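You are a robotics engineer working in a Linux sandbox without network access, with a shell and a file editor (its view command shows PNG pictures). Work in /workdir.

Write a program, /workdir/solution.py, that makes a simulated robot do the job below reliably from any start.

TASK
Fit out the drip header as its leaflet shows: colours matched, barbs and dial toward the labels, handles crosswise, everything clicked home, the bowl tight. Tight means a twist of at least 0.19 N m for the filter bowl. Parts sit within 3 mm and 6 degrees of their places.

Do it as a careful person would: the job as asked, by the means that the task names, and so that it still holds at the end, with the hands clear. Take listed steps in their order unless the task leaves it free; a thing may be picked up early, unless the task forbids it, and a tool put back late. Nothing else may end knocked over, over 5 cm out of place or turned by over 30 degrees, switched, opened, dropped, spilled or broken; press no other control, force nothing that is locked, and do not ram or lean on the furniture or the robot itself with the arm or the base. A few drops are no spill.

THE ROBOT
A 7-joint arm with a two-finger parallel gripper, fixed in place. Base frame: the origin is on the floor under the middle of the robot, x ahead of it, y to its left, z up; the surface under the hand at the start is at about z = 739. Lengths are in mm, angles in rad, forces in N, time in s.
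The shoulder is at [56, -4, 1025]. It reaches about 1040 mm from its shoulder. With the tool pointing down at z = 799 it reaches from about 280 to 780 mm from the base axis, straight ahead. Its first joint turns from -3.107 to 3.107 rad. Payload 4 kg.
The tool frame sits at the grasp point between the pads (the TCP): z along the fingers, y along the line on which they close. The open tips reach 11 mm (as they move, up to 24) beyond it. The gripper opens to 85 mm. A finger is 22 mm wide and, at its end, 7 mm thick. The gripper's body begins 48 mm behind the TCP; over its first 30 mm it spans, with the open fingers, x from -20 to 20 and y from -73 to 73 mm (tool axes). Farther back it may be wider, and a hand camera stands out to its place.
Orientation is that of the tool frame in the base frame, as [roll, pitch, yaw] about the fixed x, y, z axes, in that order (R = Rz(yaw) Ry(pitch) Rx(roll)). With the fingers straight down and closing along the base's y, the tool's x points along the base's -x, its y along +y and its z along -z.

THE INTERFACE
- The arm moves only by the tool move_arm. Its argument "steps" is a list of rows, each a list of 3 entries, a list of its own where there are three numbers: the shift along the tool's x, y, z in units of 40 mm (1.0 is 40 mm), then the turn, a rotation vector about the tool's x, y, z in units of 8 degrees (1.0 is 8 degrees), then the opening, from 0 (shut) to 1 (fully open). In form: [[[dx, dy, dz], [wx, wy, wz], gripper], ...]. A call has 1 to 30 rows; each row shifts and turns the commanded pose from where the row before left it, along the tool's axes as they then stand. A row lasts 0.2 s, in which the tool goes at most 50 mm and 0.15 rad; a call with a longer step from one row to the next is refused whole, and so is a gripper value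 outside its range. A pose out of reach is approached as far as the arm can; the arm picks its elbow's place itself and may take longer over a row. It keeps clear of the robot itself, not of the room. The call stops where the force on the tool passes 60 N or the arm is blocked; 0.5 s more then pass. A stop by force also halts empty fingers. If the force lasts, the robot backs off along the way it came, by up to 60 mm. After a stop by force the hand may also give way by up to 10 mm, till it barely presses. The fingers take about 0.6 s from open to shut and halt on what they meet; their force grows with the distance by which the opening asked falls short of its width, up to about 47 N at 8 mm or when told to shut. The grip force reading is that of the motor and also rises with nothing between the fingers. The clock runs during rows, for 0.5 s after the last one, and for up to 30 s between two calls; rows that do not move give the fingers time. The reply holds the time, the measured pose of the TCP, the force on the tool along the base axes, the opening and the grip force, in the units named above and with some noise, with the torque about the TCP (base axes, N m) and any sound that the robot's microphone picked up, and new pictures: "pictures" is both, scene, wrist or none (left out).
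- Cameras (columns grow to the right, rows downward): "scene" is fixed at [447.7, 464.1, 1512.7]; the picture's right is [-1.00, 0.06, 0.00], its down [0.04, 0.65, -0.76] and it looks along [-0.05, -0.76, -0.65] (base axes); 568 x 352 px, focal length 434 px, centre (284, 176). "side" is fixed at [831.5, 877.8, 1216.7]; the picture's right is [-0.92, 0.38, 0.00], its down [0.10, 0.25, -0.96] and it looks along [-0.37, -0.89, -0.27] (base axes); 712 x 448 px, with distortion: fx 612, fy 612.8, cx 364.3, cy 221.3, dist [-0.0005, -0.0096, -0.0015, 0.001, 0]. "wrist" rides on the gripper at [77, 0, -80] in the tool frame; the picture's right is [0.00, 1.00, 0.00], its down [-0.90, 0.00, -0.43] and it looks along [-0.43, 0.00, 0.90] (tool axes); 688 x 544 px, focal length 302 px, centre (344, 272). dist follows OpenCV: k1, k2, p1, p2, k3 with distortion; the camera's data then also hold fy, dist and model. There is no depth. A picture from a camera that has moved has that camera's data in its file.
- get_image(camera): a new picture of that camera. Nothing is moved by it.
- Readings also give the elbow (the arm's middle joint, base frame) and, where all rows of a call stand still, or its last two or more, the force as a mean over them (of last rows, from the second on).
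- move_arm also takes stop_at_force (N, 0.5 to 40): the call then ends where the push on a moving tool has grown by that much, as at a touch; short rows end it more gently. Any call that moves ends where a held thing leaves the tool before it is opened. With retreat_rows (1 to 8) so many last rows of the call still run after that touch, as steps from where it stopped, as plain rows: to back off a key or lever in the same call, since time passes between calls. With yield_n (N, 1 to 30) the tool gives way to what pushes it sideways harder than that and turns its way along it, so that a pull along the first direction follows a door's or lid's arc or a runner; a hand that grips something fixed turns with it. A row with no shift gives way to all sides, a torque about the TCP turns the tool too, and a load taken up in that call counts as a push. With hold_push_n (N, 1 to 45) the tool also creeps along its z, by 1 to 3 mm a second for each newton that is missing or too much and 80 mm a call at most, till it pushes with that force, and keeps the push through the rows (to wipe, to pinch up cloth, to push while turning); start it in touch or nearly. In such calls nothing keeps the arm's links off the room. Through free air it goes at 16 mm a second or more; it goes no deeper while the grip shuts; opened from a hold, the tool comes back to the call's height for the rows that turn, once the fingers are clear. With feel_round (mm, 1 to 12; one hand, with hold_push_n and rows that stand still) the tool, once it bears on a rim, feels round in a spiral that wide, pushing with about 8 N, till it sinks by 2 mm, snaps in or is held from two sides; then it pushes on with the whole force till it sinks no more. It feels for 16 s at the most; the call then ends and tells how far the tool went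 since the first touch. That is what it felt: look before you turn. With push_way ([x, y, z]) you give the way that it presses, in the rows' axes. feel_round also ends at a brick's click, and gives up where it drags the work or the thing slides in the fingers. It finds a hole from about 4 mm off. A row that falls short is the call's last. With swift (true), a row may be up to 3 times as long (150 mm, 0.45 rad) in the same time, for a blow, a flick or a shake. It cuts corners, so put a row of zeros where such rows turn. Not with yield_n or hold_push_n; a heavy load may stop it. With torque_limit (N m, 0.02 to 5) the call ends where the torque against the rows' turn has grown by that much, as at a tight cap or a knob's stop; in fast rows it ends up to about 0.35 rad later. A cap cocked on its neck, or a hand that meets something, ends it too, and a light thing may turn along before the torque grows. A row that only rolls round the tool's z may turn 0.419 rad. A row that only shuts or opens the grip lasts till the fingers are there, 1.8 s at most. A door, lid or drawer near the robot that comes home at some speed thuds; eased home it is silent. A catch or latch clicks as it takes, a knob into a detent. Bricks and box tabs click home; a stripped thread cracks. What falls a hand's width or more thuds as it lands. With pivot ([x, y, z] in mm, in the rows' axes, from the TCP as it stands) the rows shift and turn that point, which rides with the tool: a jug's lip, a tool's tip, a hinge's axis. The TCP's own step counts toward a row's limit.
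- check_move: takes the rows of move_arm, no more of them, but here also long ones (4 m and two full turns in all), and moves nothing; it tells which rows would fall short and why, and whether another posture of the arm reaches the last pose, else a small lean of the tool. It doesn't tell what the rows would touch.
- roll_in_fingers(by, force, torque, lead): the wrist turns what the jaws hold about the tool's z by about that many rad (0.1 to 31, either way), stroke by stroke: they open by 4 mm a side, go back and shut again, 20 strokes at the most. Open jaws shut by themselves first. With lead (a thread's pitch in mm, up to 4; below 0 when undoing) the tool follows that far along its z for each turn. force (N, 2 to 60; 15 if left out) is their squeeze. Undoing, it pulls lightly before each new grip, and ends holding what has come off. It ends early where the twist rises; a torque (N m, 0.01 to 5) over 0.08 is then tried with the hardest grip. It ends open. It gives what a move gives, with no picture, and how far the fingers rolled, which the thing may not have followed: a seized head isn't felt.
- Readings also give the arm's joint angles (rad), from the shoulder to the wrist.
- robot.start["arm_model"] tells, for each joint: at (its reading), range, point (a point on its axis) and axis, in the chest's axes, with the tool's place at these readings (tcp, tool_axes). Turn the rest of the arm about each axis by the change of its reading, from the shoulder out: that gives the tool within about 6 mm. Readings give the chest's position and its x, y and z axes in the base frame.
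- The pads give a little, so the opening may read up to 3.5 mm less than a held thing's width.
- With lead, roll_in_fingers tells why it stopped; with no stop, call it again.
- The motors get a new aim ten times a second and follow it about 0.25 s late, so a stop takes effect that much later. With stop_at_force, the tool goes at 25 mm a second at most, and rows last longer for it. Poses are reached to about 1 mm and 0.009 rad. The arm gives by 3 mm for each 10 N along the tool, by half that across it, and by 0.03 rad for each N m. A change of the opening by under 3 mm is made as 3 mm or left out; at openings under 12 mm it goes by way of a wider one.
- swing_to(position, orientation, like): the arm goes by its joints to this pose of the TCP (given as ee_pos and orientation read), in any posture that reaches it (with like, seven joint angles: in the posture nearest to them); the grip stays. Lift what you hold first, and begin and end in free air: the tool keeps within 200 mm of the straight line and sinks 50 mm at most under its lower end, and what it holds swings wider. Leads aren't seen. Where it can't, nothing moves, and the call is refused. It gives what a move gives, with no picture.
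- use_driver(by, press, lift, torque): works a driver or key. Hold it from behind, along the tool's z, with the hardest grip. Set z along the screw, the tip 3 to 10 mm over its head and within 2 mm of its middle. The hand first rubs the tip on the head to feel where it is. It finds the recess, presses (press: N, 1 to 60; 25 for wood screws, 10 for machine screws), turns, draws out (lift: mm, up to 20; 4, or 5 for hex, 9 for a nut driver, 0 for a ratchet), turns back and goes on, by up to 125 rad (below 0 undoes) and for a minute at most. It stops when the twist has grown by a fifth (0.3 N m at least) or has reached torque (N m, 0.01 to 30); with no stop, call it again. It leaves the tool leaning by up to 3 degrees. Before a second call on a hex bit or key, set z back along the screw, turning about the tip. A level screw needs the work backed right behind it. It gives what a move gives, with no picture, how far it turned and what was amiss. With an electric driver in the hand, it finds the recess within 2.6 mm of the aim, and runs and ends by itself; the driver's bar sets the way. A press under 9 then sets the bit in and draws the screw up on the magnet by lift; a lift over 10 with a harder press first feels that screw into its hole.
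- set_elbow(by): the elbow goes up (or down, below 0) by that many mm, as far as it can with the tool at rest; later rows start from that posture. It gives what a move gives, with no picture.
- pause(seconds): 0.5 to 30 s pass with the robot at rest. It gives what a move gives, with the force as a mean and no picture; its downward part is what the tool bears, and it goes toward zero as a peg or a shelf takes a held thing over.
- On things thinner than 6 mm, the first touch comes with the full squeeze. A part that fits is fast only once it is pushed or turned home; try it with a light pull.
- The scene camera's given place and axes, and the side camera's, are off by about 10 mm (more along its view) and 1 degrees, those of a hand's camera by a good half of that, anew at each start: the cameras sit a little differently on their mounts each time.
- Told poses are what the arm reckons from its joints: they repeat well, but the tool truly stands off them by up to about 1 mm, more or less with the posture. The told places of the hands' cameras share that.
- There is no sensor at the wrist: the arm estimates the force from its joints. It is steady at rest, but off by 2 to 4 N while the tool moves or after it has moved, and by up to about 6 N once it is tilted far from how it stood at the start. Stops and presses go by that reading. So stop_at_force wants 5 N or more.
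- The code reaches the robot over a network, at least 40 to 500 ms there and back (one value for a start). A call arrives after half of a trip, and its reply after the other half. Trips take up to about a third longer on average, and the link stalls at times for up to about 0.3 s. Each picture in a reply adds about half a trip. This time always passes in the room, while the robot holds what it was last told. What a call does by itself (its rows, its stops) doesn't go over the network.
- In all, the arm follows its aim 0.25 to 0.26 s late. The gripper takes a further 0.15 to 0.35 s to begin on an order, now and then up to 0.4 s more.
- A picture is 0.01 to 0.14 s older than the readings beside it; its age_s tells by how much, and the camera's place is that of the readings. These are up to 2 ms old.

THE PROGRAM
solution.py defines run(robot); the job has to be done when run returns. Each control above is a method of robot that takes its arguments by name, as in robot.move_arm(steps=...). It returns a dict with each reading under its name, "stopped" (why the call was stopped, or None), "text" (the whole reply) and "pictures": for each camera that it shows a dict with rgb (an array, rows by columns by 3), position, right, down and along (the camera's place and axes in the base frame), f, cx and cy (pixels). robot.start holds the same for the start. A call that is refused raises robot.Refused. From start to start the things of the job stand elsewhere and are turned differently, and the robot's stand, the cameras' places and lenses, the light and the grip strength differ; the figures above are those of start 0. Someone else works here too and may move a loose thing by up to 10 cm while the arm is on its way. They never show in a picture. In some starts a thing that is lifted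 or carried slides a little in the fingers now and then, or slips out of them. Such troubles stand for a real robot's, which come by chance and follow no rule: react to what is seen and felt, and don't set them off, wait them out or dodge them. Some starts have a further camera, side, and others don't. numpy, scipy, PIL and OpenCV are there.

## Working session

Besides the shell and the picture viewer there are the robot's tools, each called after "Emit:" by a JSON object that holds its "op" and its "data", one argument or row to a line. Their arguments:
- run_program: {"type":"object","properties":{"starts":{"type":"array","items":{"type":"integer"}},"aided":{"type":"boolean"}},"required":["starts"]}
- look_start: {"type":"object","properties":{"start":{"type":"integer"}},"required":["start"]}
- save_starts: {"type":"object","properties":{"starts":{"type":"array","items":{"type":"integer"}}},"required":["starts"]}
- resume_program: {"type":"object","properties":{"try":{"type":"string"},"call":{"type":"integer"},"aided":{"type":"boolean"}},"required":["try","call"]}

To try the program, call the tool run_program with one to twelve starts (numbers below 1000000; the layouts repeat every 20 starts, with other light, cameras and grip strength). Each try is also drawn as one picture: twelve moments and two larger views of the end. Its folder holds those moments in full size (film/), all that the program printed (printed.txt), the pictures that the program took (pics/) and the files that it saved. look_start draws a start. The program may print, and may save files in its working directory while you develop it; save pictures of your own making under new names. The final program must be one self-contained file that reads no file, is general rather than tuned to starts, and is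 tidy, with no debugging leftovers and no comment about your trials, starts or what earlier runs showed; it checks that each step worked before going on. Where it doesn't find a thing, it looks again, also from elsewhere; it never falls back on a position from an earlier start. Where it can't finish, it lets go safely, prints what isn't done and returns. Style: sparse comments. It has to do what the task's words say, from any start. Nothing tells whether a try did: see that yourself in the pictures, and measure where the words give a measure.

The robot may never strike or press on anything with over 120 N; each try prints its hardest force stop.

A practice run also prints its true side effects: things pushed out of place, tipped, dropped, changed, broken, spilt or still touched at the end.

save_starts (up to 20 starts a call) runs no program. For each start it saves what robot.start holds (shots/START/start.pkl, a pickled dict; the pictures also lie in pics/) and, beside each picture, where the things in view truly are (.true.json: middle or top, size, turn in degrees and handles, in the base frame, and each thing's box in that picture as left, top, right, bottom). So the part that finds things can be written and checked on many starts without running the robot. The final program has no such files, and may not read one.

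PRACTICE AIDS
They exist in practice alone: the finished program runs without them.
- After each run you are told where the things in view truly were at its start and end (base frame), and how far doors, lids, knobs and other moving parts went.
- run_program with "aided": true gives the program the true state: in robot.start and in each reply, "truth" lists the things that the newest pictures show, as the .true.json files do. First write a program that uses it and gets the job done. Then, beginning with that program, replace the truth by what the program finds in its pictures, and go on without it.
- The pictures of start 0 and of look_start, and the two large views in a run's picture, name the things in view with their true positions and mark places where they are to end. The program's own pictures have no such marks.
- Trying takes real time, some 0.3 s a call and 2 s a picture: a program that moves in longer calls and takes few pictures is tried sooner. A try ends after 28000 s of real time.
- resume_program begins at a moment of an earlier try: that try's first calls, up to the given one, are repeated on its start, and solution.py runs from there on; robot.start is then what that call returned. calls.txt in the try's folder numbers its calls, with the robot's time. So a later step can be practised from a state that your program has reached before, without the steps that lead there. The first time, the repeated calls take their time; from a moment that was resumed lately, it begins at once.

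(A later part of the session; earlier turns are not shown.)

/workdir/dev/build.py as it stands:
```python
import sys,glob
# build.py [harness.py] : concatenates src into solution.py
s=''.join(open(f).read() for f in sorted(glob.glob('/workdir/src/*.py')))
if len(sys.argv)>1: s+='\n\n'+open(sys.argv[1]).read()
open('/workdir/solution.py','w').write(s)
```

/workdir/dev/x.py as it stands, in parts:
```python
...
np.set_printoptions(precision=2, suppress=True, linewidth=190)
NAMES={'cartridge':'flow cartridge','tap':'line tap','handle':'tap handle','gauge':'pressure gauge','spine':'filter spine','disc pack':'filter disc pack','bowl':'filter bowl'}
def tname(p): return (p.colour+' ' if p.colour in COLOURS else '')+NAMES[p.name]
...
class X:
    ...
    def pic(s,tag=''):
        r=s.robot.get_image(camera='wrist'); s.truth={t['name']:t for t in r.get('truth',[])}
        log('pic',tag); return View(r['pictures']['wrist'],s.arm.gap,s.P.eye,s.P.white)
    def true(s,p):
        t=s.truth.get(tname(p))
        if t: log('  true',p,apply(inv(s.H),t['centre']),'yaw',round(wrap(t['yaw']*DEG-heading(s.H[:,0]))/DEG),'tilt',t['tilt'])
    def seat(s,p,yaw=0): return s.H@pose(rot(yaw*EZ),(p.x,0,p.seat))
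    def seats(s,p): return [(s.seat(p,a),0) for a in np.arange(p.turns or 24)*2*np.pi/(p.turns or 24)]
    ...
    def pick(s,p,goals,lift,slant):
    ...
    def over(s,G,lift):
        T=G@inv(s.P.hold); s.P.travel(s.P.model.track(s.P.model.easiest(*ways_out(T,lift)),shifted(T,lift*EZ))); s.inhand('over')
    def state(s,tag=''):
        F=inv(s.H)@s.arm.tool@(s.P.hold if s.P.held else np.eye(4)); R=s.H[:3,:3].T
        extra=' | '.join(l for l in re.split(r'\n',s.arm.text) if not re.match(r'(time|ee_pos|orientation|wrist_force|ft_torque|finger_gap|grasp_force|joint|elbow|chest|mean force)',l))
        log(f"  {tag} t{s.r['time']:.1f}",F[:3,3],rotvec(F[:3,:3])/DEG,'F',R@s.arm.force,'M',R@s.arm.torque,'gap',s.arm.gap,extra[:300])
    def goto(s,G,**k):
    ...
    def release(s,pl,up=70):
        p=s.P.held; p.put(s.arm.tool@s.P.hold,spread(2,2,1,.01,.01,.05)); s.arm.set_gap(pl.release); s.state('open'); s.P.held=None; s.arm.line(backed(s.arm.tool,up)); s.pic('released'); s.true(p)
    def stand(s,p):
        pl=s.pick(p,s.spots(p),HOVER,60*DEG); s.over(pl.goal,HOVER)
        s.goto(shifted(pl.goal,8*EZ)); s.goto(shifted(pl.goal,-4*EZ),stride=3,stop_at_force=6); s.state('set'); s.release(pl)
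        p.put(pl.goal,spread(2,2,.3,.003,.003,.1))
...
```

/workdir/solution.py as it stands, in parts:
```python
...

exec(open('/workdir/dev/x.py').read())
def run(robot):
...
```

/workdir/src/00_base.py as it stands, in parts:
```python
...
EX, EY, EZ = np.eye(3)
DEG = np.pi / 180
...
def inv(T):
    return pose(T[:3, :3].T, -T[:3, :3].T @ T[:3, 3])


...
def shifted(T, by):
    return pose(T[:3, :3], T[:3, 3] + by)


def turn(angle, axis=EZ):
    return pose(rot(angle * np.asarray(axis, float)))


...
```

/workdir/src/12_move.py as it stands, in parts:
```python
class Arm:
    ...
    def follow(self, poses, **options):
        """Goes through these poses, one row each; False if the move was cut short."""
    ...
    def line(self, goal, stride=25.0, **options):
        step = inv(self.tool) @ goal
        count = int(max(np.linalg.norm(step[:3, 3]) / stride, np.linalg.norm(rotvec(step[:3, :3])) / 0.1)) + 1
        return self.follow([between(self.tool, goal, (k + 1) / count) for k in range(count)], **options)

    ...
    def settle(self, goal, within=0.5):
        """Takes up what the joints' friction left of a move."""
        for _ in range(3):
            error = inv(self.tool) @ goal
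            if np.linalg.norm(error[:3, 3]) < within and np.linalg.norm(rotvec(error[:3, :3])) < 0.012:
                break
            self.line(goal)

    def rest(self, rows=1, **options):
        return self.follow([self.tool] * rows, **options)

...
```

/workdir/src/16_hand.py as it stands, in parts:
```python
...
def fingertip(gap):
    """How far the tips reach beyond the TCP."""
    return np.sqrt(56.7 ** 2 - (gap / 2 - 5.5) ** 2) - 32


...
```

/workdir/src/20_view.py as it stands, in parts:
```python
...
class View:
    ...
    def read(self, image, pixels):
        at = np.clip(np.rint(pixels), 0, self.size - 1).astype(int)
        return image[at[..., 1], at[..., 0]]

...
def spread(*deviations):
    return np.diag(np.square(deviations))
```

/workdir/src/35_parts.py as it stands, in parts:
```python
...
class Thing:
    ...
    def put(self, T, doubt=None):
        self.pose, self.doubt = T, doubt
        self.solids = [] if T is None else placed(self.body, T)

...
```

```bash
cd /workdir; cat > dev/lg.sh <<'EOF'
#!/bin/bash
# lg.sh run : compact log
cut -c1-${2:-240} runs/$1/log.txt | sed 's/M \[[^]]*\]//; s/  */ /g; s/ sd \[.*//; s/\[ /[/g; s/ \]/]/g' | grep -v '^pic'
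EOF
chmod +x dev/lg.sh; dev/lg.sh 007_start0 | awk '!/^ z/ || NR%2==0 || /heard/'; echo;  dev/lg.sh 007_start5 | awk '!/^ z/ || NR%2==0 || /heard/'
```

```text
red cartridge plan 1.59 tilts 0.005112426180874553 8.537736462515939e-07 32 32 [0. 0. 46.37] 4.4
 true red cartridge [504.82 27.16 17.18] yaw -70 tilt 0
 moved [0.84 -0.49 -0.01] [-0. -0. 0.53] [504.62 27.38 17.18]
 down True None [0.1 -2.3 1.2]
 moved [0.17 -0.61 -0.31] [-0.03 0. -1.97]
 grip 14.0 46.8 [0. -2.3 0.9]
 true red cartridge [504.82 27.16 92.18] yaw -71 tilt 0
 hold change (tool) [0.36 -0.57 0.33] [0.74 0.01 -0.1] gap 14.0 est [505.08 28.43 91.44]
 true red cartridge [132.89 -1.3 126.18] yaw -9 tilt 1
 hold change (tool) [-0.05 0.5 -0.01] [-0.59 0.03 0.05] gap 14.0 est [132.08 -0.32 125.45]
 s t24.0 [131.89 -0.58 76.04] [-0.31 -0.56 -164.72] F [0.28 0.57 1.8] gap 14.0 
 touch t25.8 [131.98 0.74 67.35] [-0.2 -0.12 -164.78] F [-0.35 1.91 0.] gap 14.0 stopped in row 6: the force on the tool changed by as much as was asked; the commanded pose now lies on the row's line, as f
 push t28.2 [131.86 1.51 58.65] [-0.37 0.27 -164.72] F [1.98 -2.97 18.9] gap 14.0 
 push t30.4 [131.83 1.6 58.55] [-0.4 0.44 -164.61] F [1.98 -2.97 18.9] gap 14.0 
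 open t32.0 [131.83 1.6 58.65] [-0.4 0.44 -164.61] F [0.85 0.28 3.5] gap 32.5 
 true red cartridge [132.18 0.82 75.18] yaw -8 tilt 0
 above t37.9 [132.04 0.26 121.98] [-106.21 -145.23 -0.14] F [0.07 1.2 1.7] gap 0.0 
 touch t39.5 [131.97 0.04 114.38] [106.25 145.28 0.03] F [0.35 0.5 3.5] gap 0.0 stopped in row 5: the force on the tool changed by as much as was asked; the commanded pose now lies on the row's line, as far alon
 push20 t41.9 [132.04 0.11 114.18] [-105.54 -145.36 -0.59] F [1.49 -5.44 20.] gap 0.0 
 push35 t44.1 [131.97 0.04 114.08] [-105.45 -145.25 -0.75] F [2.34 -10.53 35.3] gap 0.0 
 push45 t46.4 [131.97 0.04 113.98] [-105.55 -145.07 -0.85] F [2.83 -13.43 43.7] gap 0.0 
 push45 t48.6 [131.97 0.04 113.98] [-105.55 -145.07 -0.85] F [2.91 -13.93 45.4] gap 0.0 
 true red cartridge [132.18 0.82 75.18] yaw -9 tilt 0
blue tap plan 2.56 tilts 29.04857659178876 59.99999999999999 52 52 [14.55 4.3 25.76] 0.2
 true blue tap [424.31 -206.23 15.18] yaw -79 tilt 90
 moved [-0.41 -0.29 0.86] [0.28 1.03 -0.] [423.78 -207.95 13.82]
 down True None [1.1 -1.6 2.3]
 moved [0.01 0.07 -0.64] [0.39 -1.17 0.97]
 grip 32.9 46.0 [0.8 -1. 2.6]
 true blue tap [424.31 -206.23 90.18] yaw -78 tilt 90
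 hold change (tool) [-0.51 0.48 0.3] [-0.4 -0.01 -0.68] gap 32.9 est [424.93 -206.86 88.39]
 true blue tap [429.26 -202.69 108.18] yaw -44 tilt 1
 hold change (tool) [0.17 -0.26 0.1] [0.15 -0.1 0.08] gap 32.9 est [428.16 -202.04 107.17]
 set t73.2 [435.39 -195.03 -0.23] [0. 0.32 -44.56] F [0.35 1.2 6.4] gap 32.9 
 open t75.1 [435.32 -195.1 -0.33] [0. 0.32 -44.56] F [-0.07 1.77 1.7] gap 52.1 
 true blue tap [429.26 -202.69 31.18] yaw -44 tilt 0
blue tap plan 0.84 tilts 0.0 0.0 52 52 [0. 0. 32.52] 0.6
 true blue tap [429.26 -202.69 31.18] yaw -44 tilt 0
 moved [0.27 0.85 -0.12] [-0.06 -0.02 0.26] [429.15 -201.88 31.57]
 down True None [0.4 -1.1 1.1]
 moved [0.02 -0.7 -1.16] [-0.09 -0.05 0.05]
 grip 33.9 46.8 [0.4 -1.2 1.1]
 true blue tap [427.85 -202.69 107.18] yaw -44 tilt 0
 hold change (tool) [-2.66 -0.26 2.02] [0.22 1.64 -0.15] gap 33.9 est [426. -204.54 103.59]
 true blue tap [132.19 -7.66 152.18] yaw 0 tilt 1
 hold change (tool) [-0.18 -1.17 0.] [0.21 0.29 -0.92] gap 33.9 est [132.21 -9.86 148.36]
 start t105.6 [131.94 -0.21 79.08] [-0.07 0.05 0.08] F [-0. 0.14 0.8] gap 33.9 
 z18.5 t106.9 [131.59 0.14 77.18] [-0.07 0.05 0.08] F [0.49 0.21 2.] gap 33.9 
 z15.5 t109.3 [131.65 0.21 74.28] [-0.07 0.05 -0.04] F [0.57 0.85 2.6] gap 33.9 
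 z12.5 t111.8 [131.65 0.64 71.08] [-0.07 0.05 -0.04] F [0.64 0.92 3.] gap 33.9 
 z9.5 t114.3 [131.55 0.92 69.48] [-0.06 0.22 0.01] F [0.99 0.42 6.4] gap 33.9 
 z6.5 t116.7 [131.58 0.99 69.48] [-0.06 0.28 0.01] F [1.41 -0.71 10.5] gap 33.9 
 z3.5 t119.2 [131.44 1.06 69.49] [-0.06 0.39 0.01] F [1.84 -2.26 15.5] gap 33.9 
 z0.5 t121.7 [131.44 1.13 69.49] [-0.06 0.52 0.12] F [2.41 -3.82 20.6] gap 33.9 
 z-2.5 t124.2 [131.62 1.63 69.09] [-0.06 0.58 0.12] F [2.83 -4.52 25.] gap 33.9 
 z-5.5 t126.6 [130.84 3.72 67.77] [0.35 0.68 0.] F [2.19 -1.63 25.4] gap 33.9 
 z-8.5 t129.1 [130.76 4.08 67.27] [0.47 0.8 -0.06] F [1.98 -2.83 29.3] gap 33.9 
 z-11.5 t131.6 [130.77 4.96 65.65] [0.63 0.68 -0.05] F [2.97 -2.26 31.6] gap 33.9 
 z-14.5 t134.0 [130.53 2.51 56.95] [0.45 0.27 0.07] F [-0.28 -3.54 23.4] gap 33.9 
 z-17.5 t136.5 [130.53 2.51 56.95] [0.45 0.27 0.07] F [0. -5.23 28.6] gap 33.9 
 z-20.5 t139.0 [130.53 2.51 56.85] [0.45 0.27 0.07] F [0.29 -6.93 33.8] gap 33.9 
 z-23.5 t141.4 [130.6 2.44 56.85] [0.45 0.27 0.07] F [0.5 -7.99 37.] gap 33.9 
 true blue tap [132.18 -0.59 100.18] yaw 0 tilt 19
 open t144.9 [130.74 3.61 50.25] [0.51 0.27 -0.04] F [1.48 0.21 2.2] gap 52.5 
 true blue tap [130.07 -9.79 89.18] yaw -6 tilt 0

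green tap plan 3.12 tilts 37.60578336661374 52.5 52 52 [13.41 3.66 27.67] 0.4
 true green tap [416.17 192.15 14.29] yaw 28 tilt 90
 moved [-0.24 -0.18 0.01] [-0.06 0.61 -0.78] [415.9 192.06 14.15]
 down True None [-1. 1.7 1.4]
 moved [0.16 -0.45 -0.59] [-0.09 -0.58 0.21]
 grip 32.8 38.8 [-1. 1.8 1.4]
 true green tap [416.88 191.45 88.29] yaw 28 tilt 90
 hold change (tool) [-0.04 -0.6 0.66] [-0.17 -0.35 0.36] gap 32.8 est [416.45 192.82 88.17]
 true green tap [448.06 252.22 106.29] yaw -74 tilt 0
 hold change (tool) [-1.11 -0.06 -0.19] [-0.43 0.14 -0.26] gap 32.8 est [447.25 251.64 104.69]
 set t28.0 [457.58 255.28 -1.23] [0.21 -0.09 -75.14] F [-0.21 0.21 4.3] gap 32.8 
 open t29.4 [456.47 254.42 -4.02] [-0.35 0.14 -75.09] F [-1.91 -0.92 2.1] gap 52.0 
 true green tap [448.77 252.93 30.29] yaw -74 tilt 0
green tap plan 2.95 tilts 29.99999999999999 29.99999999999999 52 52 [1.62 -6.05 31.84] 0.4
 true green tap [448.77 252.93 30.29] yaw -74 tilt 0
 moved [-0.12 1.2 -0.06] [-0.03 -0.01 0.8] [447.81 253.09 30.74]
 down True None [-0.7 1.1 2.1]
 moved [-0.05 0.21 -0.97] [0.09 0.04 -0.1]
 grip 32.8 38.8 [0.3 1.2 1.9]
 true green tap [448.77 252.93 106.29] yaw -74 tilt 0
 hold change (tool) [-0.48 -0.91 0.13] [0.15 0.46 -0.16] gap 32.8 est [448.16 253.18 103.91]
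 true green tap [196.74 -9.82 141.29] yaw 0 tilt 1
 hold change (tool) [0.44 -0.44 -0.08] [0.7 -0.46 -0.64] gap 32.8 est [195.93 -10.64 139.75]
 start t64.2 [195.78 0.41 79.3] [0.17 0.05 -0.18] F [-0.99 -0.28 1.] gap 32.8 
 z17.0 t66.9 [196.28 -0.37 76.] [0.17 0.05 -0.18] F [-1.06 -1.63 1.5] gap 32.8 
 z14.0 t69.5 [196.35 -0.01 72.8] [0.17 0.05 -0.18] F [0.28 -0.71 2.5] gap 32.8 
 z11.0 t72.0 [196.2 0.25 71.22] [0.26 0.17 -0.12] F [-0. -1.56 4.] gap 32.8 
 z8.0 t74.6 [196.24 0.34 71.22] [0.3 0.23 -0.09] F [-0. -3.25 9.3] gap 32.8 
 z5.0 t77.2 [196.17 0.33 71.24] [0.41 0.48 -0.08] F [-0.78 -2.62 14.7] gap 32.8 
 z2.0 t79.7 [196.4 0.45 71.07] [0.62 0.58 -0.11] F [-1.28 -3.53 21.1] gap 32.8 
 z-1.0 t82.3 [196.32 0.47 71.1] [0.8 0.83 0.01] F [-1.14 -5.37 28.7] gap 32.8 
 z-4.0 t84.9 [196.31 0.86 70.72] [0.97 0.87 -0.11] F [-0.08 -5.87 33.] gap 32.8 
 z-7.0 t87.4 [195.41 0.33 53.68] [0.77 0.46 -0.15] F [-0.85 -2.54 7.] gap 32.8 heard: snap
 z-10.0 t90.0 [195.35 0.19 53.67] [0.66 0.43 -0.15] F [-0.85 -2.69 12.9] gap 32.8 
 z-13.0 t92.5 [195.41 0.21 53.67] [0.69 0.33 -0.2] F [-0.92 -4.45 18.5] gap 32.8 
 z-16.0 t95.1 [195.46 0.29 53.58] [0.82 0.26 -0.26] F [-0.93 -6.15 24.5] gap 32.8 
 z-19.0 t97.7 [195.39 0.22 53.68] [0.82 0.26 -0.26] F [-0.5 -7.85 30.1] gap 32.8 
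 z-22.0 t100.2 [195.45 0.21 53.59] [0.93 0.29 -0.32] F [-0.58 -9.62 35.7] gap 32.8 
 z-25.0 t102.8 [195.41 0.37 53.62] [1.21 0.36 -0.32] F [-0.58 -11.17 41.2] gap 32.8 
 true green tap [196.03 -10.53 89.29] yaw -1 tilt 0
 open t104.9 [195.28 0.73 52.71] [1.1 0.33 -0.32] F [-1.06 -0.78 2.6] gap 52.0 
 true green tap [196.03 -10.53 89.29] yaw -1 tilt 0
green handle plan 1.04 tilts 0.002049696447885543 0.0 58 58 [0. 0. 27.06] 0.1
 true green handle [536.19 23.73 8.29] yaw 38 tilt 0
 moved [0.31 -0.4 -0.02] [0.01 0.01 -2.04] [534.96 23.43 8.77]
 down True None [0.9 1.7 0.]
 moved [-0.55 0.48 -0.46] [0.01 -0. -0.23]
 grip 40.0 38.2 [0.9 1.6 0.1]
 true green handle [535.48 23.02 83.29] yaw 38 tilt 0
 hold change (tool) [-0.38 -0.36 0.7] [-0.08 -0.62 0.26] gap 40.0 est [535.14 22.65 81.91]
 true green handle [197.45 -0.63 166.29] yaw 1 tilt 1
 hold change (tool) [-0.64 0.02 0.8] [0.06 -0.73 -0.27] gap 40.0 est [196.72 -2.07 163.9]
 start t137.2 [196.54 0.2 124.6] [-0.42 0.07 179.82] F [-0.07 -0.64 -0.4] gap 40.0 
 z11.0 t139.8 [196.47 0.41 122.2] [-0.42 0.07 179.82] F [-2.05 -0.78 2.2] gap 40.0 
 z8.0 t142.4 [196.26 0.48 119.4] [-0.42 0.07 179.82] F [-0.35 0.07 1.3] gap 40.0 
 z5.0 t145.0 [196.27 0.56 119.4] [-0.24 0.07 179.82] F [-0.36 -1.48 6.2] gap 40.0 
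 z2.0 t147.5 [196.2 0.68 119.39] [-0.24 -0.11 179.82] F [-0.29 -3.11 11.2] gap 40.0 
 z-1.0 t150.2 [196.26 0.73 119.4] [0.22 -0.02 179.71] F [0.28 -5.09 16.5] gap 40.0 
 z-4.0 t152.8 [196.27 1.89 118.19] [0.22 -0.56 179.77] F [0.42 -3.68 20.5] gap 40.0 
 z-7.0 t155.4 [196.48 3.43 116.79] [0.22 -0.74 179.77] F [-0.07 -3.46 23.8] gap 40.0 
 z-10.0 t157.9 [196.41 4.24 115.79] [0.22 -0.83 179.77] F [0.07 -2.9 25.6] gap 40.0 
 z-13.0 t160.5 [196.34 4.99 114.29] [0.21 -1.19 179.71] F [-0.29 -2.4 28.1] gap 40.0 
 z-16.0 t163.1 [196.27 5.83 112.59] [0.21 -1.37 179.77] F [-0.07 -0.64 29.2] gap 40.0 
 z-19.0 t165.7 [196.56 6.54 110.09] [0.21 -1.37 179.77] F [-0. -0.85 29.6] gap 40.0 
 z-22.0 t168.2 [196.42 6.82 108.89] [0.21 -1.82 179.65] F [-0.5 -0.49 32.] gap 40.0 
 z-25.0 t170.8 [196.56 6.85 108.29] [0.21 -1.91 179.53] F [-0.43 -2.12 36.7] gap 40.0 
 true green handle [197.46 7.85 121.29] yaw -1 tilt 50
 open t172.9 [196.56 7.05 108.19] [0.21 -2.09 179.53] F [0. 0. 1.4] gap 58.0 heard: thud
 true green handle [167.93 146.48 8.29] yaw -23 tilt 85
```

```bash
cd /workdir
dev/lg.sh 007_start6 420
```

```text
bowl plan 2.26 tilts 38.94020666805475 52.49999999999999 68 68 [-0.23 8.12 62.8] 0.9
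 true bowl [-56.03 184.47 27.03] yaw -22 tilt 92
 moved [-1.32 -0.81 -0.27] [-0.57 0.39 0.43] [-55.69 184.66 27.65]
 down True None [-0.3 -1.7 -1.]
 moved [0.17 -0.02 0.07] [0.25 -0.08 -2.47]
 grip 50.0 37.8 [-0.1 -1.8 -0.9]
 true bowl [-56.03 185.47 102.03] yaw -29 tilt 92
 hold change (tool) [1.3 -0.94 0.09] [0.86 -1.1 -0.24] gap 50.0 est [-54.63 185.72 101.9]
 true bowl [-41.01 141.48 127.03] yaw -57 tilt 1
 hold change (tool) [0.32 0.69 0.67] [1.56 0.37 -1.28] gap 50.0 est [-40.93 141.27 127.94]
 set t39.9 [-42.28 141.45 0.77] [-0.36 0.35 -149.88] F [0.3 -1.5 -1.1] gap 50.0 stopped in row 5: the force on the tool changed by as much as was asked; the commanded pose now lies on the row's line, as far along as the tool got
 open t41.1 [-42.98 140.05 0.74] [-0.16 0.17 -149.9] F [0.9 -2. -1.1] gap 68.0 
 true bowl [-42.01 139.47 53.03] yaw -59 tilt 0
bowl plan 0.37 tilts 0.0 0.0 68 68 [0. 0. 71.43] 0.4
 true bowl [-42.01 139.47 53.03] yaw -59 tilt 0
 moved [0.08 0.82 -0.] [0. 0.02 0.15] [-41.75 139.49 53.52]
 down True None [0.5 -1.2 -2.4]
 moved [-0.51 -0.32 0.1] [0.03 0.06 -1.22]
 grip 48.5 37.5 [0.6 -1.2 -2.]
 true bowl [-42.01 139.47 128.03] yaw -59 tilt 0
 hold change (tool) [-0.03 -0.7 0.29] [-0.12 0.55 2.11] gap 48.5 est [-42.28 139.51 128.14]
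 true bowl [0.03 -0.51 163.03] yaw -41 tilt 0
 hold change (tool) [-0.06 0.22 0.15] [-1.04 0.81 -0.57] gap 48.5 est [0.12 0.1 162.59]
 start t67.0 [0.01 0.25 74.98] [0.07 -0.16 -134.79] F [0.6 -0.5 -1.2] gap 48.5 
 z14.5 t68.2 [-0.33 0.32 73.19] [-0.36 0.2 -134.79] F [-1.3 0.1 -1.2] gap 48.5 
 z13.0 t69.5 [-0.33 0.52 71.69] [-0.36 0.2 -134.79] F [-0.3 0.3 -1.2] gap 48.5 
 z11.5 t70.7 [-0.17 0.46 70.49] [-0.29 0.22 -134.79] F [-0.3 0.2 -1.1] gap 48.5 
 z10.0 t71.9 [-0.27 0.46 70.39] [-0.29 0.22 -134.79] F [-0.1 -0.5 1.7] gap 48.5 
 z8.5 t73.1 [-0.25 0.54 70.38] [-0.15 0.24 -134.79] F [0.2 -1.4 5.2] gap 48.5 
 z7.0 t74.4 [-0.23 0.62 70.38] [-0.01 0.27 -134.9] F [0.5 -1.9 7.] gap 48.5 
 z5.5 t75.6 [-0.28 0.72 70.28] [0.11 0.44 -134.9] F [0.8 -2.9 10.4] gap 48.5 
 true bowl [-0.97 0.49 124.03] yaw -41 tilt 1
 rolled t84.8 [12.22 0.01 62.44] [-3.32 2.26 53.32] F [0.1 -1.3 -0.4] gap 71.5 fingers rolled: 3.002 | strokes: 2
 true bowl [16.02 8.49 121.03] yaw 147 tilt 9
 rolled t103.9 [15.86 3.59 58.86] [-3.33 1.54 132.82] F [1.6 0.7 -1.4] gap 0.0 fingers rolled: 0.698 | strokes: 1 | stopped: the grip shut on nothing
 true bowl [-181.12 497.43 27.03] yaw 90 tilt 92
 rolled t106.2 [15.86 3.59 58.86] [-3.33 1.54 132.82] F [1.7 0.7 -1.4] gap 0.0 fingers rolled: 0.0 | strokes: 0 | stopped: the jaws are shut, and hold nothing
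 true bowl [-181.12 497.43 27.03] yaw 90 tilt 92
 rolled t108.6 [15.86 3.59 58.86] [-3.33 1.54 132.82] F [1.7 0.6 -1.4] gap 0.0 fingers rolled: 0.0 | strokes: 0 | stopped: the jaws are shut, and hold nothing
 true bowl [-181.12 497.43 27.03] yaw 90 tilt 92
```

View /workdir/runs/007_start6/film.png

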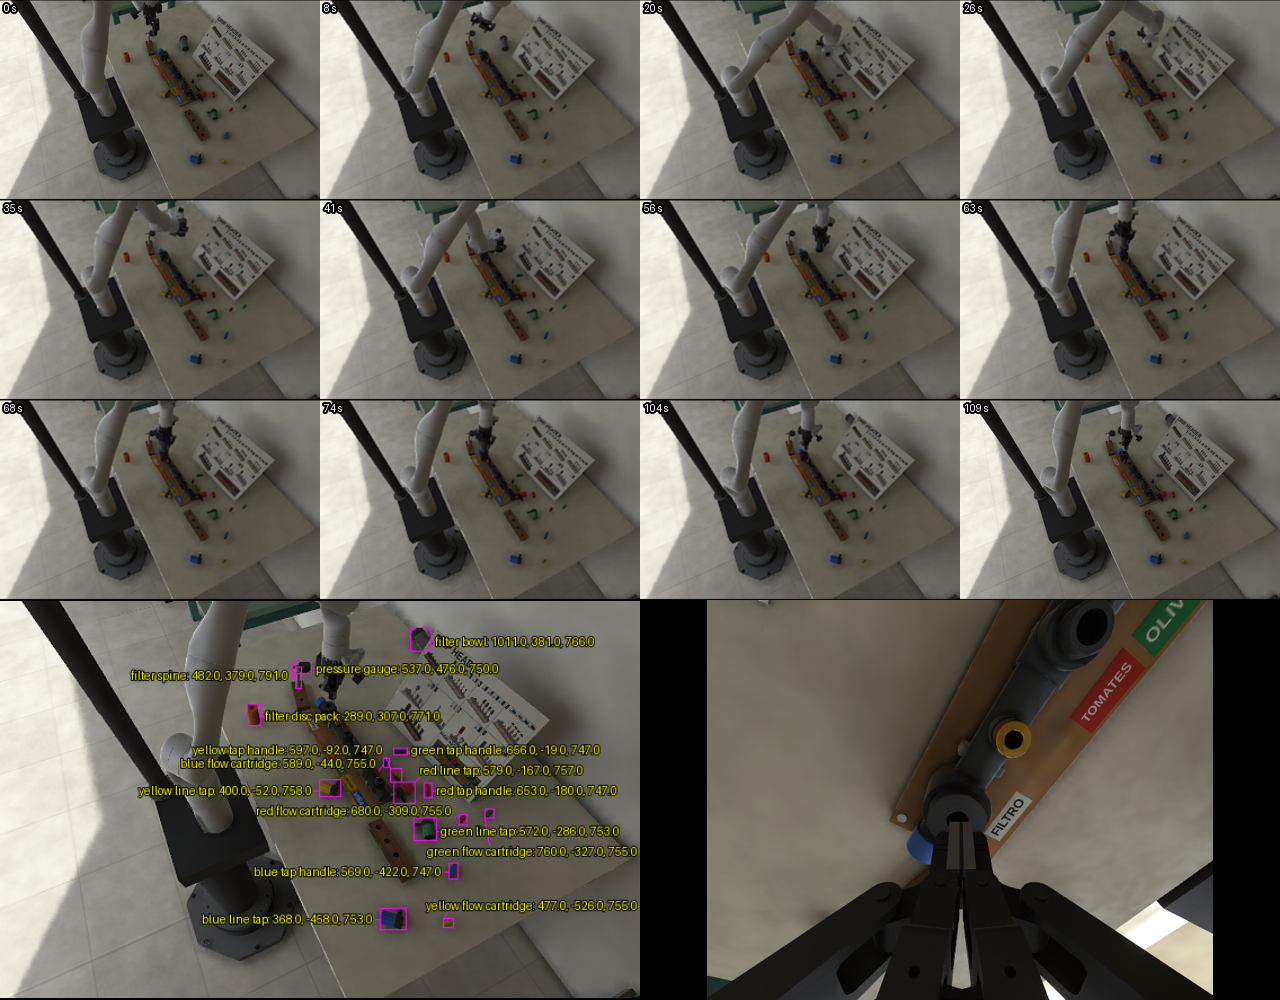

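```bash
cd /workdir && cat >> dev/x.py <<'EOF'
    def feel(s,G,entry,offs,force=12,wide=3,rows=2):
        A=s.arm
        for o in offs:
            S=shifted(G,s.H[:3,:3]@[o[0],o[1],entry+3])@inv(s.P.hold)
            A.line(shifted(A.tool,(S[2,3]-A.tool[2,3])*EZ),8); A.line(S); A.settle(S); s.state(f'off{o}')
            A.rest(rows,hold_push_n=force,feel_round=wide,push_way=(A.tool[:3,:3].T@-EZ).tolist()); s.state('felt')
        s.pic('felt'); s.true(s.P.held)
    def push(s,forces,rows=6):
        for f in forces:
            s.arm.rest(rows,hold_push_n=f,push_way=(s.arm.tool[:3,:3].T@-EZ).tolist()); s.state(f'push{f}')
            if 'snap' in s.arm.text: break
EOF
python3 - <<'EOF'
s=open('/workdir/dev/x.py').read()
s=s.replace("extra[:300]","extra[:420]")
open('/workdir/dev/x.py','w').write(s)
EOF
cat > dev/h_x1.py <<'EOF'
exec(open('/workdir/dev/x.py').read())
def run(robot):
    x=X(robot); by=x.by; A=x.arm; OFFS=[(0,0),(1.5,0),(-1.5,-1.5),(0,2.5)]
    def fit(p,entry,lift,slant=25,goals=None,offs=OFFS,forces=(20,30,40,45),stay=False):
        pl=x.pick(p,goals or x.seats(p),lift,slant*DEG); x.over(pl.goal,lift); x.feel(pl.goal,entry,offs); x.push(forces)
        if not stay: x.release(pl); p.put(pl.goal,spread(1,1,1,.02,.02,.1))
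    if x.n==5:
        x.stand(by['green tap']); fit(by['green tap'],14,50,offs=OFFS[:3])
        fit(by['green handle'],9,45,offs=OFFS[:3])
    if x.n==13:
        g=by['gauge']; fit(g,14,50,slant=45,goals=[(x.seat(g,a*np.pi/6),0) for a in range(12)],forces=())
        fit(g,14,50)
    if x.n==14:
        fit(by['spine'],12,45); fit(by['disc pack'],80,100,offs=[(1.5,1.5)],forces=(10,))
    if x.n==6:
        b=by['bowl']; x.stand(b); fit(b,11,50,forces=(),stay=True)
        for k in range(3):
            A.follow([A.tool@turn(0.1*(j+1)) for j in range(8)],hold_push_n=10); x.state('turned')
        x.pic(); x.true(b)
EOF
python3 dev/build.py dev/h_x1.py
```

```text
(no output)
```

Emit:
{"op": "run_program", "data": {
  "starts": [5,6,13,14],
  "aided": true
}}

```text
start 5: the program ran to its end; ended at 171 s after 91 calls; force stops 0; side effects: none; picture: runs/008_start5/film.png
truly, at the start (base frame, mm): filter disc pack middle [775.0, -174.0, 771.0], turned 132.0 degrees; red flow cartridge middle [308.0, -485.0, 755.0], turned 103.0 degrees; green flow cartridge middle [153.0, -649.0, 755.0], turned -151.0 degrees; yellow flow cartridge middle [85.0, -509.0, 755.0], turned -113.0 degrees; blue flow cartridge middle [211.0, -242.0, 755.0], turned 64.0 degrees; filter spine middle [739.0, -102.0, 791.0], turned -133.0 degrees; filter bowl middle [632.0, -314.0, 766.0], turned 105.0 degrees; pressure gauge middle [503.0, -56.0, 750.0], turned -61.0 degrees; red line tap middle [423.0, -470.0, 757.0], turned -57.0 degrees; red tap handle middle [301.0, -630.0, 747.0], turned -1.0 degrees; green line tap middle [417.0, -651.0, 753.0], turned -107.0 degrees; green tap handle middle [213.0, -617.0, 747.0], turned -97.0 degrees; yellow line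 tap middle [256.0, -330.0, 753.0], turned 47.0 degrees; yellow tap handle middle [337.0, -799.0, 747.0], turned -29.0 degrees; blue line tap middle [361.0, -555.0, 753.0], turned -107.0 degrees; blue tap handle middle [161.0, -359.0, 747.0], turned -159.0 degrees
truly, at the end (base frame, mm): filter disc pack middle [775.0, -174.0, 771.0], turned 132.0 degrees; red flow cartridge middle [308.0, -485.0, 755.0], turned 103.0 degrees; green flow cartridge middle [153.0, -649.0, 755.0], turned -151.0 degrees; yellow flow cartridge middle [85.0, -509.0, 755.0], turned -113.0 degrees; blue flow cartridge middle [211.0, -242.0, 755.0], turned 64.0 degrees; filter spine middle [739.0, -102.0, 791.0], turned -133.0 degrees; filter bowl middle [632.0, -314.0, 766.0], turned 105.0 degrees; pressure gauge middle [503.0, -56.0, 750.0], turned -61.0 degrees; red line tap middle [423.0, -470.0, 757.0], turned -57.0 degrees; red tap handle middle [301.0, -630.0, 747.0], turned -1.0 degrees; green line tap middle [429.0, -352.0, 828.0], turned -135.0 degrees; green tap handle middle [436.0, -360.0, 858.0], turned -135.0 degrees; yellow line tap middle [256.0, -330.0, 753.0], turned 47.0 degrees; yellow tap handle middle [337.0, -799.0, 747.0], turned -29.0 degrees; blue line tap middle [361.0, -555.0, 753.0], turned -107.0 degrees; blue tap handle middle [161.0, -359.0, 747.0], turned -159.0 degrees

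start 6: the program ran to its end; ended at 142 s after 64 calls; force stops 0; side effects: dh bowl is still touched; picture: runs/008_start6/film.png
truly, at the start (base frame, mm): filter disc pack middle [289.0, 307.0, 771.0], turned 59.0 degrees; red flow cartridge middle [680.0, -309.0, 755.0], turned 98.0 degrees; green flow cartridge middle [760.0, -327.0, 755.0], turned 15.0 degrees; yellow flow cartridge middle [477.0, -526.0, 755.0], turned 172.0 degrees; blue flow cartridge middle [589.0, -44.0, 755.0], turned -4.0 degrees; filter spine middle [482.0, 379.0, 791.0], turned -103.0 degrees; filter bowl middle [698.0, 256.0, 766.0], turned -112.0 degrees; pressure gauge middle [537.0, 476.0, 750.0], turned 69.0 degrees; red line tap middle [579.0, -167.0, 757.0], turned 0.0 degrees; red tap handle middle [653.0, -180.0, 747.0], turned -110.0 degrees; green line tap middle [572.0, -286.0, 753.0], turned 155.0 degrees; green tap handle middle [656.0, -19.0, 747.0], turned 159.0 degrees; yellow line tap middle [400.0, -52.0, 758.0], turned -140.0 degrees; yellow tap handle middle [597.0, -92.0, 747.0], turned 94.0 degrees; blue line tap middle [368.0, -458.0, 753.0], turned 46.0 degrees; blue tap handle middle [569.0, -422.0, 747.0], turned -142.0 degrees
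truly, at the end (base frame, mm): filter disc pack middle [289.0, 307.0, 771.0], turned 59.0 degrees; red flow cartridge middle [680.0, -309.0, 755.0], turned 98.0 degrees; green flow cartridge middle [760.0, -327.0, 755.0], turned 15.0 degrees; yellow flow cartridge middle [477.0, -526.0, 755.0], turned 172.0 degrees; blue flow cartridge middle [589.0, -44.0, 755.0], turned -4.0 degrees; filter spine middle [482.0, 379.0, 791.0], turned -103.0 degrees; filter bowl middle [513.0, 200.0, 858.0], turned 85.0 degrees; pressure gauge middle [537.0, 476.0, 750.0], turned 69.0 degrees; red line tap middle [579.0, -167.0, 757.0], turned 0.0 degrees; red tap handle middle [653.0, -180.0, 747.0], turned -110.0 degrees; green line tap middle [572.0, -286.0, 753.0], turned 155.0 degrees; green tap handle middle [656.0, -19.0, 747.0], turned 159.0 degrees; yellow line tap middle [400.0, -52.0, 758.0], turned -140.0 degrees; yellow tap handle middle [597.0, -92.0, 747.0], turned 94.0 degrees; blue line tap middle [368.0, -458.0, 753.0], turned 46.0 degrees; blue tap handle middle [569.0, -422.0, 747.0], turned -142.0 degrees

start 13: the program ran to its end; ended at 215 s after 76 calls; force stops 0; side effects: none; picture: runs/008_start13/film.png
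truly, at the start (base frame, mm): filter disc pack middle [554.0, 534.0, 771.0], turned -42.0 degrees; red flow cartridge middle [310.0, -98.0, 755.0], turned -140.0 degrees; green flow cartridge middle [627.0, -221.0, 755.0], turned 1.0 degrees; yellow flow cartridge middle [701.0, -307.0, 755.0], turned 146.0 degrees; blue flow cartridge middle [564.0, -188.0, 755.0], turned -159.0 degrees; filter spine middle [436.0, 501.0, 791.0], turned -120.0 degrees; filter bowl middle [658.0, 243.0, 766.0], turned 52.0 degrees; pressure gauge middle [349.0, 190.0, 750.0], turned 142.0 degrees; red line tap middle [795.0, -156.0, 753.0], turned 143.0 degrees; red tap handle middle [755.0, -276.0, 747.0], turned 84.0 degrees; green line tap middle [604.0, -307.0, 753.0], turned 179.0 degrees; green tap handle middle [330.0, -300.0, 747.0], turned -84.0 degrees; yellow line tap middle [444.0, 37.0, 753.0], turned -158.0 degrees; yellow tap handle middle [355.0, -51.0, 747.0], turned 5.0 degrees; blue line tap middle [634.0, 68.0, 756.0], turned -42.0 degrees; blue tap handle middle [638.0, 151.0, 747.0], turned 94.0 degrees
truly, at the end (base frame, mm): filter disc pack middle [554.0, 534.0, 771.0], turned -42.0 degrees; red flow cartridge middle [310.0, -98.0, 755.0], turned -140.0 degrees; green flow cartridge middle [627.0, -221.0, 755.0], turned 1.0 degrees; yellow flow cartridge middle [701.0, -307.0, 755.0], turned 146.0 degrees; blue flow cartridge middle [564.0, -188.0, 755.0], turned -159.0 degrees; filter spine middle [436.0, 501.0, 791.0], turned -120.0 degrees; filter bowl middle [667.0, 267.0, 766.0], turned 143.0 degrees; pressure gauge middle [655.0, 154.0, 764.0], turned 66.0 degrees; red line tap middle [795.0, -156.0, 753.0], turned 143.0 degrees; red tap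 handle middle [755.0, -276.0, 747.0], turned 84.0 degrees; green line tap middle [604.0, -307.0, 753.0], turned 179.0 degrees; green tap handle middle [330.0, -300.0, 747.0], turned -84.0 degrees; yellow line tap middle [444.0, 37.0, 753.0], turned -158.0 degrees; yellow tap handle middle [355.0, -51.0, 747.0], turned 5.0 degrees; blue line tap middle [634.0, 68.0, 756.0], turned -42.0 degrees; blue tap handle middle [664.0, 131.0, 747.0], turned -17.0 degrees

start 14: the program ran to its end; ended at 126 s after 69 calls; force stops 0; side effects: none; picture: runs/008_start14/film.png
truly, at the start (base frame, mm): filter disc pack middle [690.0, -76.0, 771.0], turned -108.0 degrees; red flow cartridge middle [304.0, -479.0, 755.0], turned -149.0 degrees; green flow cartridge middle [134.0, -493.0, 755.0], turned 176.0 degrees; yellow flow cartridge middle [103.0, -660.0, 755.0], turned -144.0 degrees; blue flow cartridge middle [271.0, -367.0, 755.0], turned -74.0 degrees; filter spine middle [648.0, 51.0, 791.0], turned -153.0 degrees; filter bowl middle [646.0, -265.0, 766.0], turned 34.0 degrees; pressure gauge middle [514.0, -122.0, 750.0], turned -114.0 degrees; red line tap middle [444.0, -440.0, 756.0], turned 18.0 degrees; red tap handle middle [30.0, -613.0, 747.0], turned 15.0 degrees; green line tap middle [146.0, -398.0, 753.0], turned 103.0 degrees; green tap handle middle [442.0, -790.0, 747.0], turned 145.0 degrees; yellow line tap middle [561.0, -363.0, 753.0], turned -33.0 degrees; yellow tap handle middle [317.0, -325.0, 747.0], turned 176.0 degrees; blue line tap middle [266.0, -606.0, 753.0], turned 107.0 degrees; blue tap handle middle [208.0, -683.0, 747.0], turned 117.0 degrees
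truly, at the end (base frame, mm): filter disc pack middle [575.0, -222.0, 841.0], turned -135.0 degrees; red flow cartridge middle [304.0, -479.0, 755.0], turned -149.0 degrees; green flow cartridge middle [134.0, -493.0, 755.0], turned 176.0 degrees; yellow flow cartridge middle [103.0, -660.0, 755.0], turned -144.0 degrees; blue flow cartridge middle [271.0, -367.0, 755.0], turned -74.0 degrees; filter spine middle [575.0, -221.0, 843.0], turned 177.0 degrees; filter bowl middle [646.0, -265.0, 766.0], turned 34.0 degrees; pressure gauge middle [514.0, -122.0, 750.0], turned -114.0 degrees; red line tap middle [444.0, -440.0, 756.0], turned 18.0 degrees; red tap handle middle [30.0, -613.0, 747.0], turned 15.0 degrees; green line tap middle [146.0, -398.0, 753.0], turned 103.0 degrees; green tap handle middle [442.0, -790.0, 747.0], turned 145.0 degrees; yellow line tap middle [561.0, -363.0, 753.0], turned -33.0 degrees; yellow tap handle middle [317.0, -325.0, 747.0], turned 176.0 degrees; blue line tap middle [266.0, -606.0, 753.0], turned 107.0 degrees; blue tap handle middle [208.0, -683.0, 747.0], turned 117.0 degrees
```

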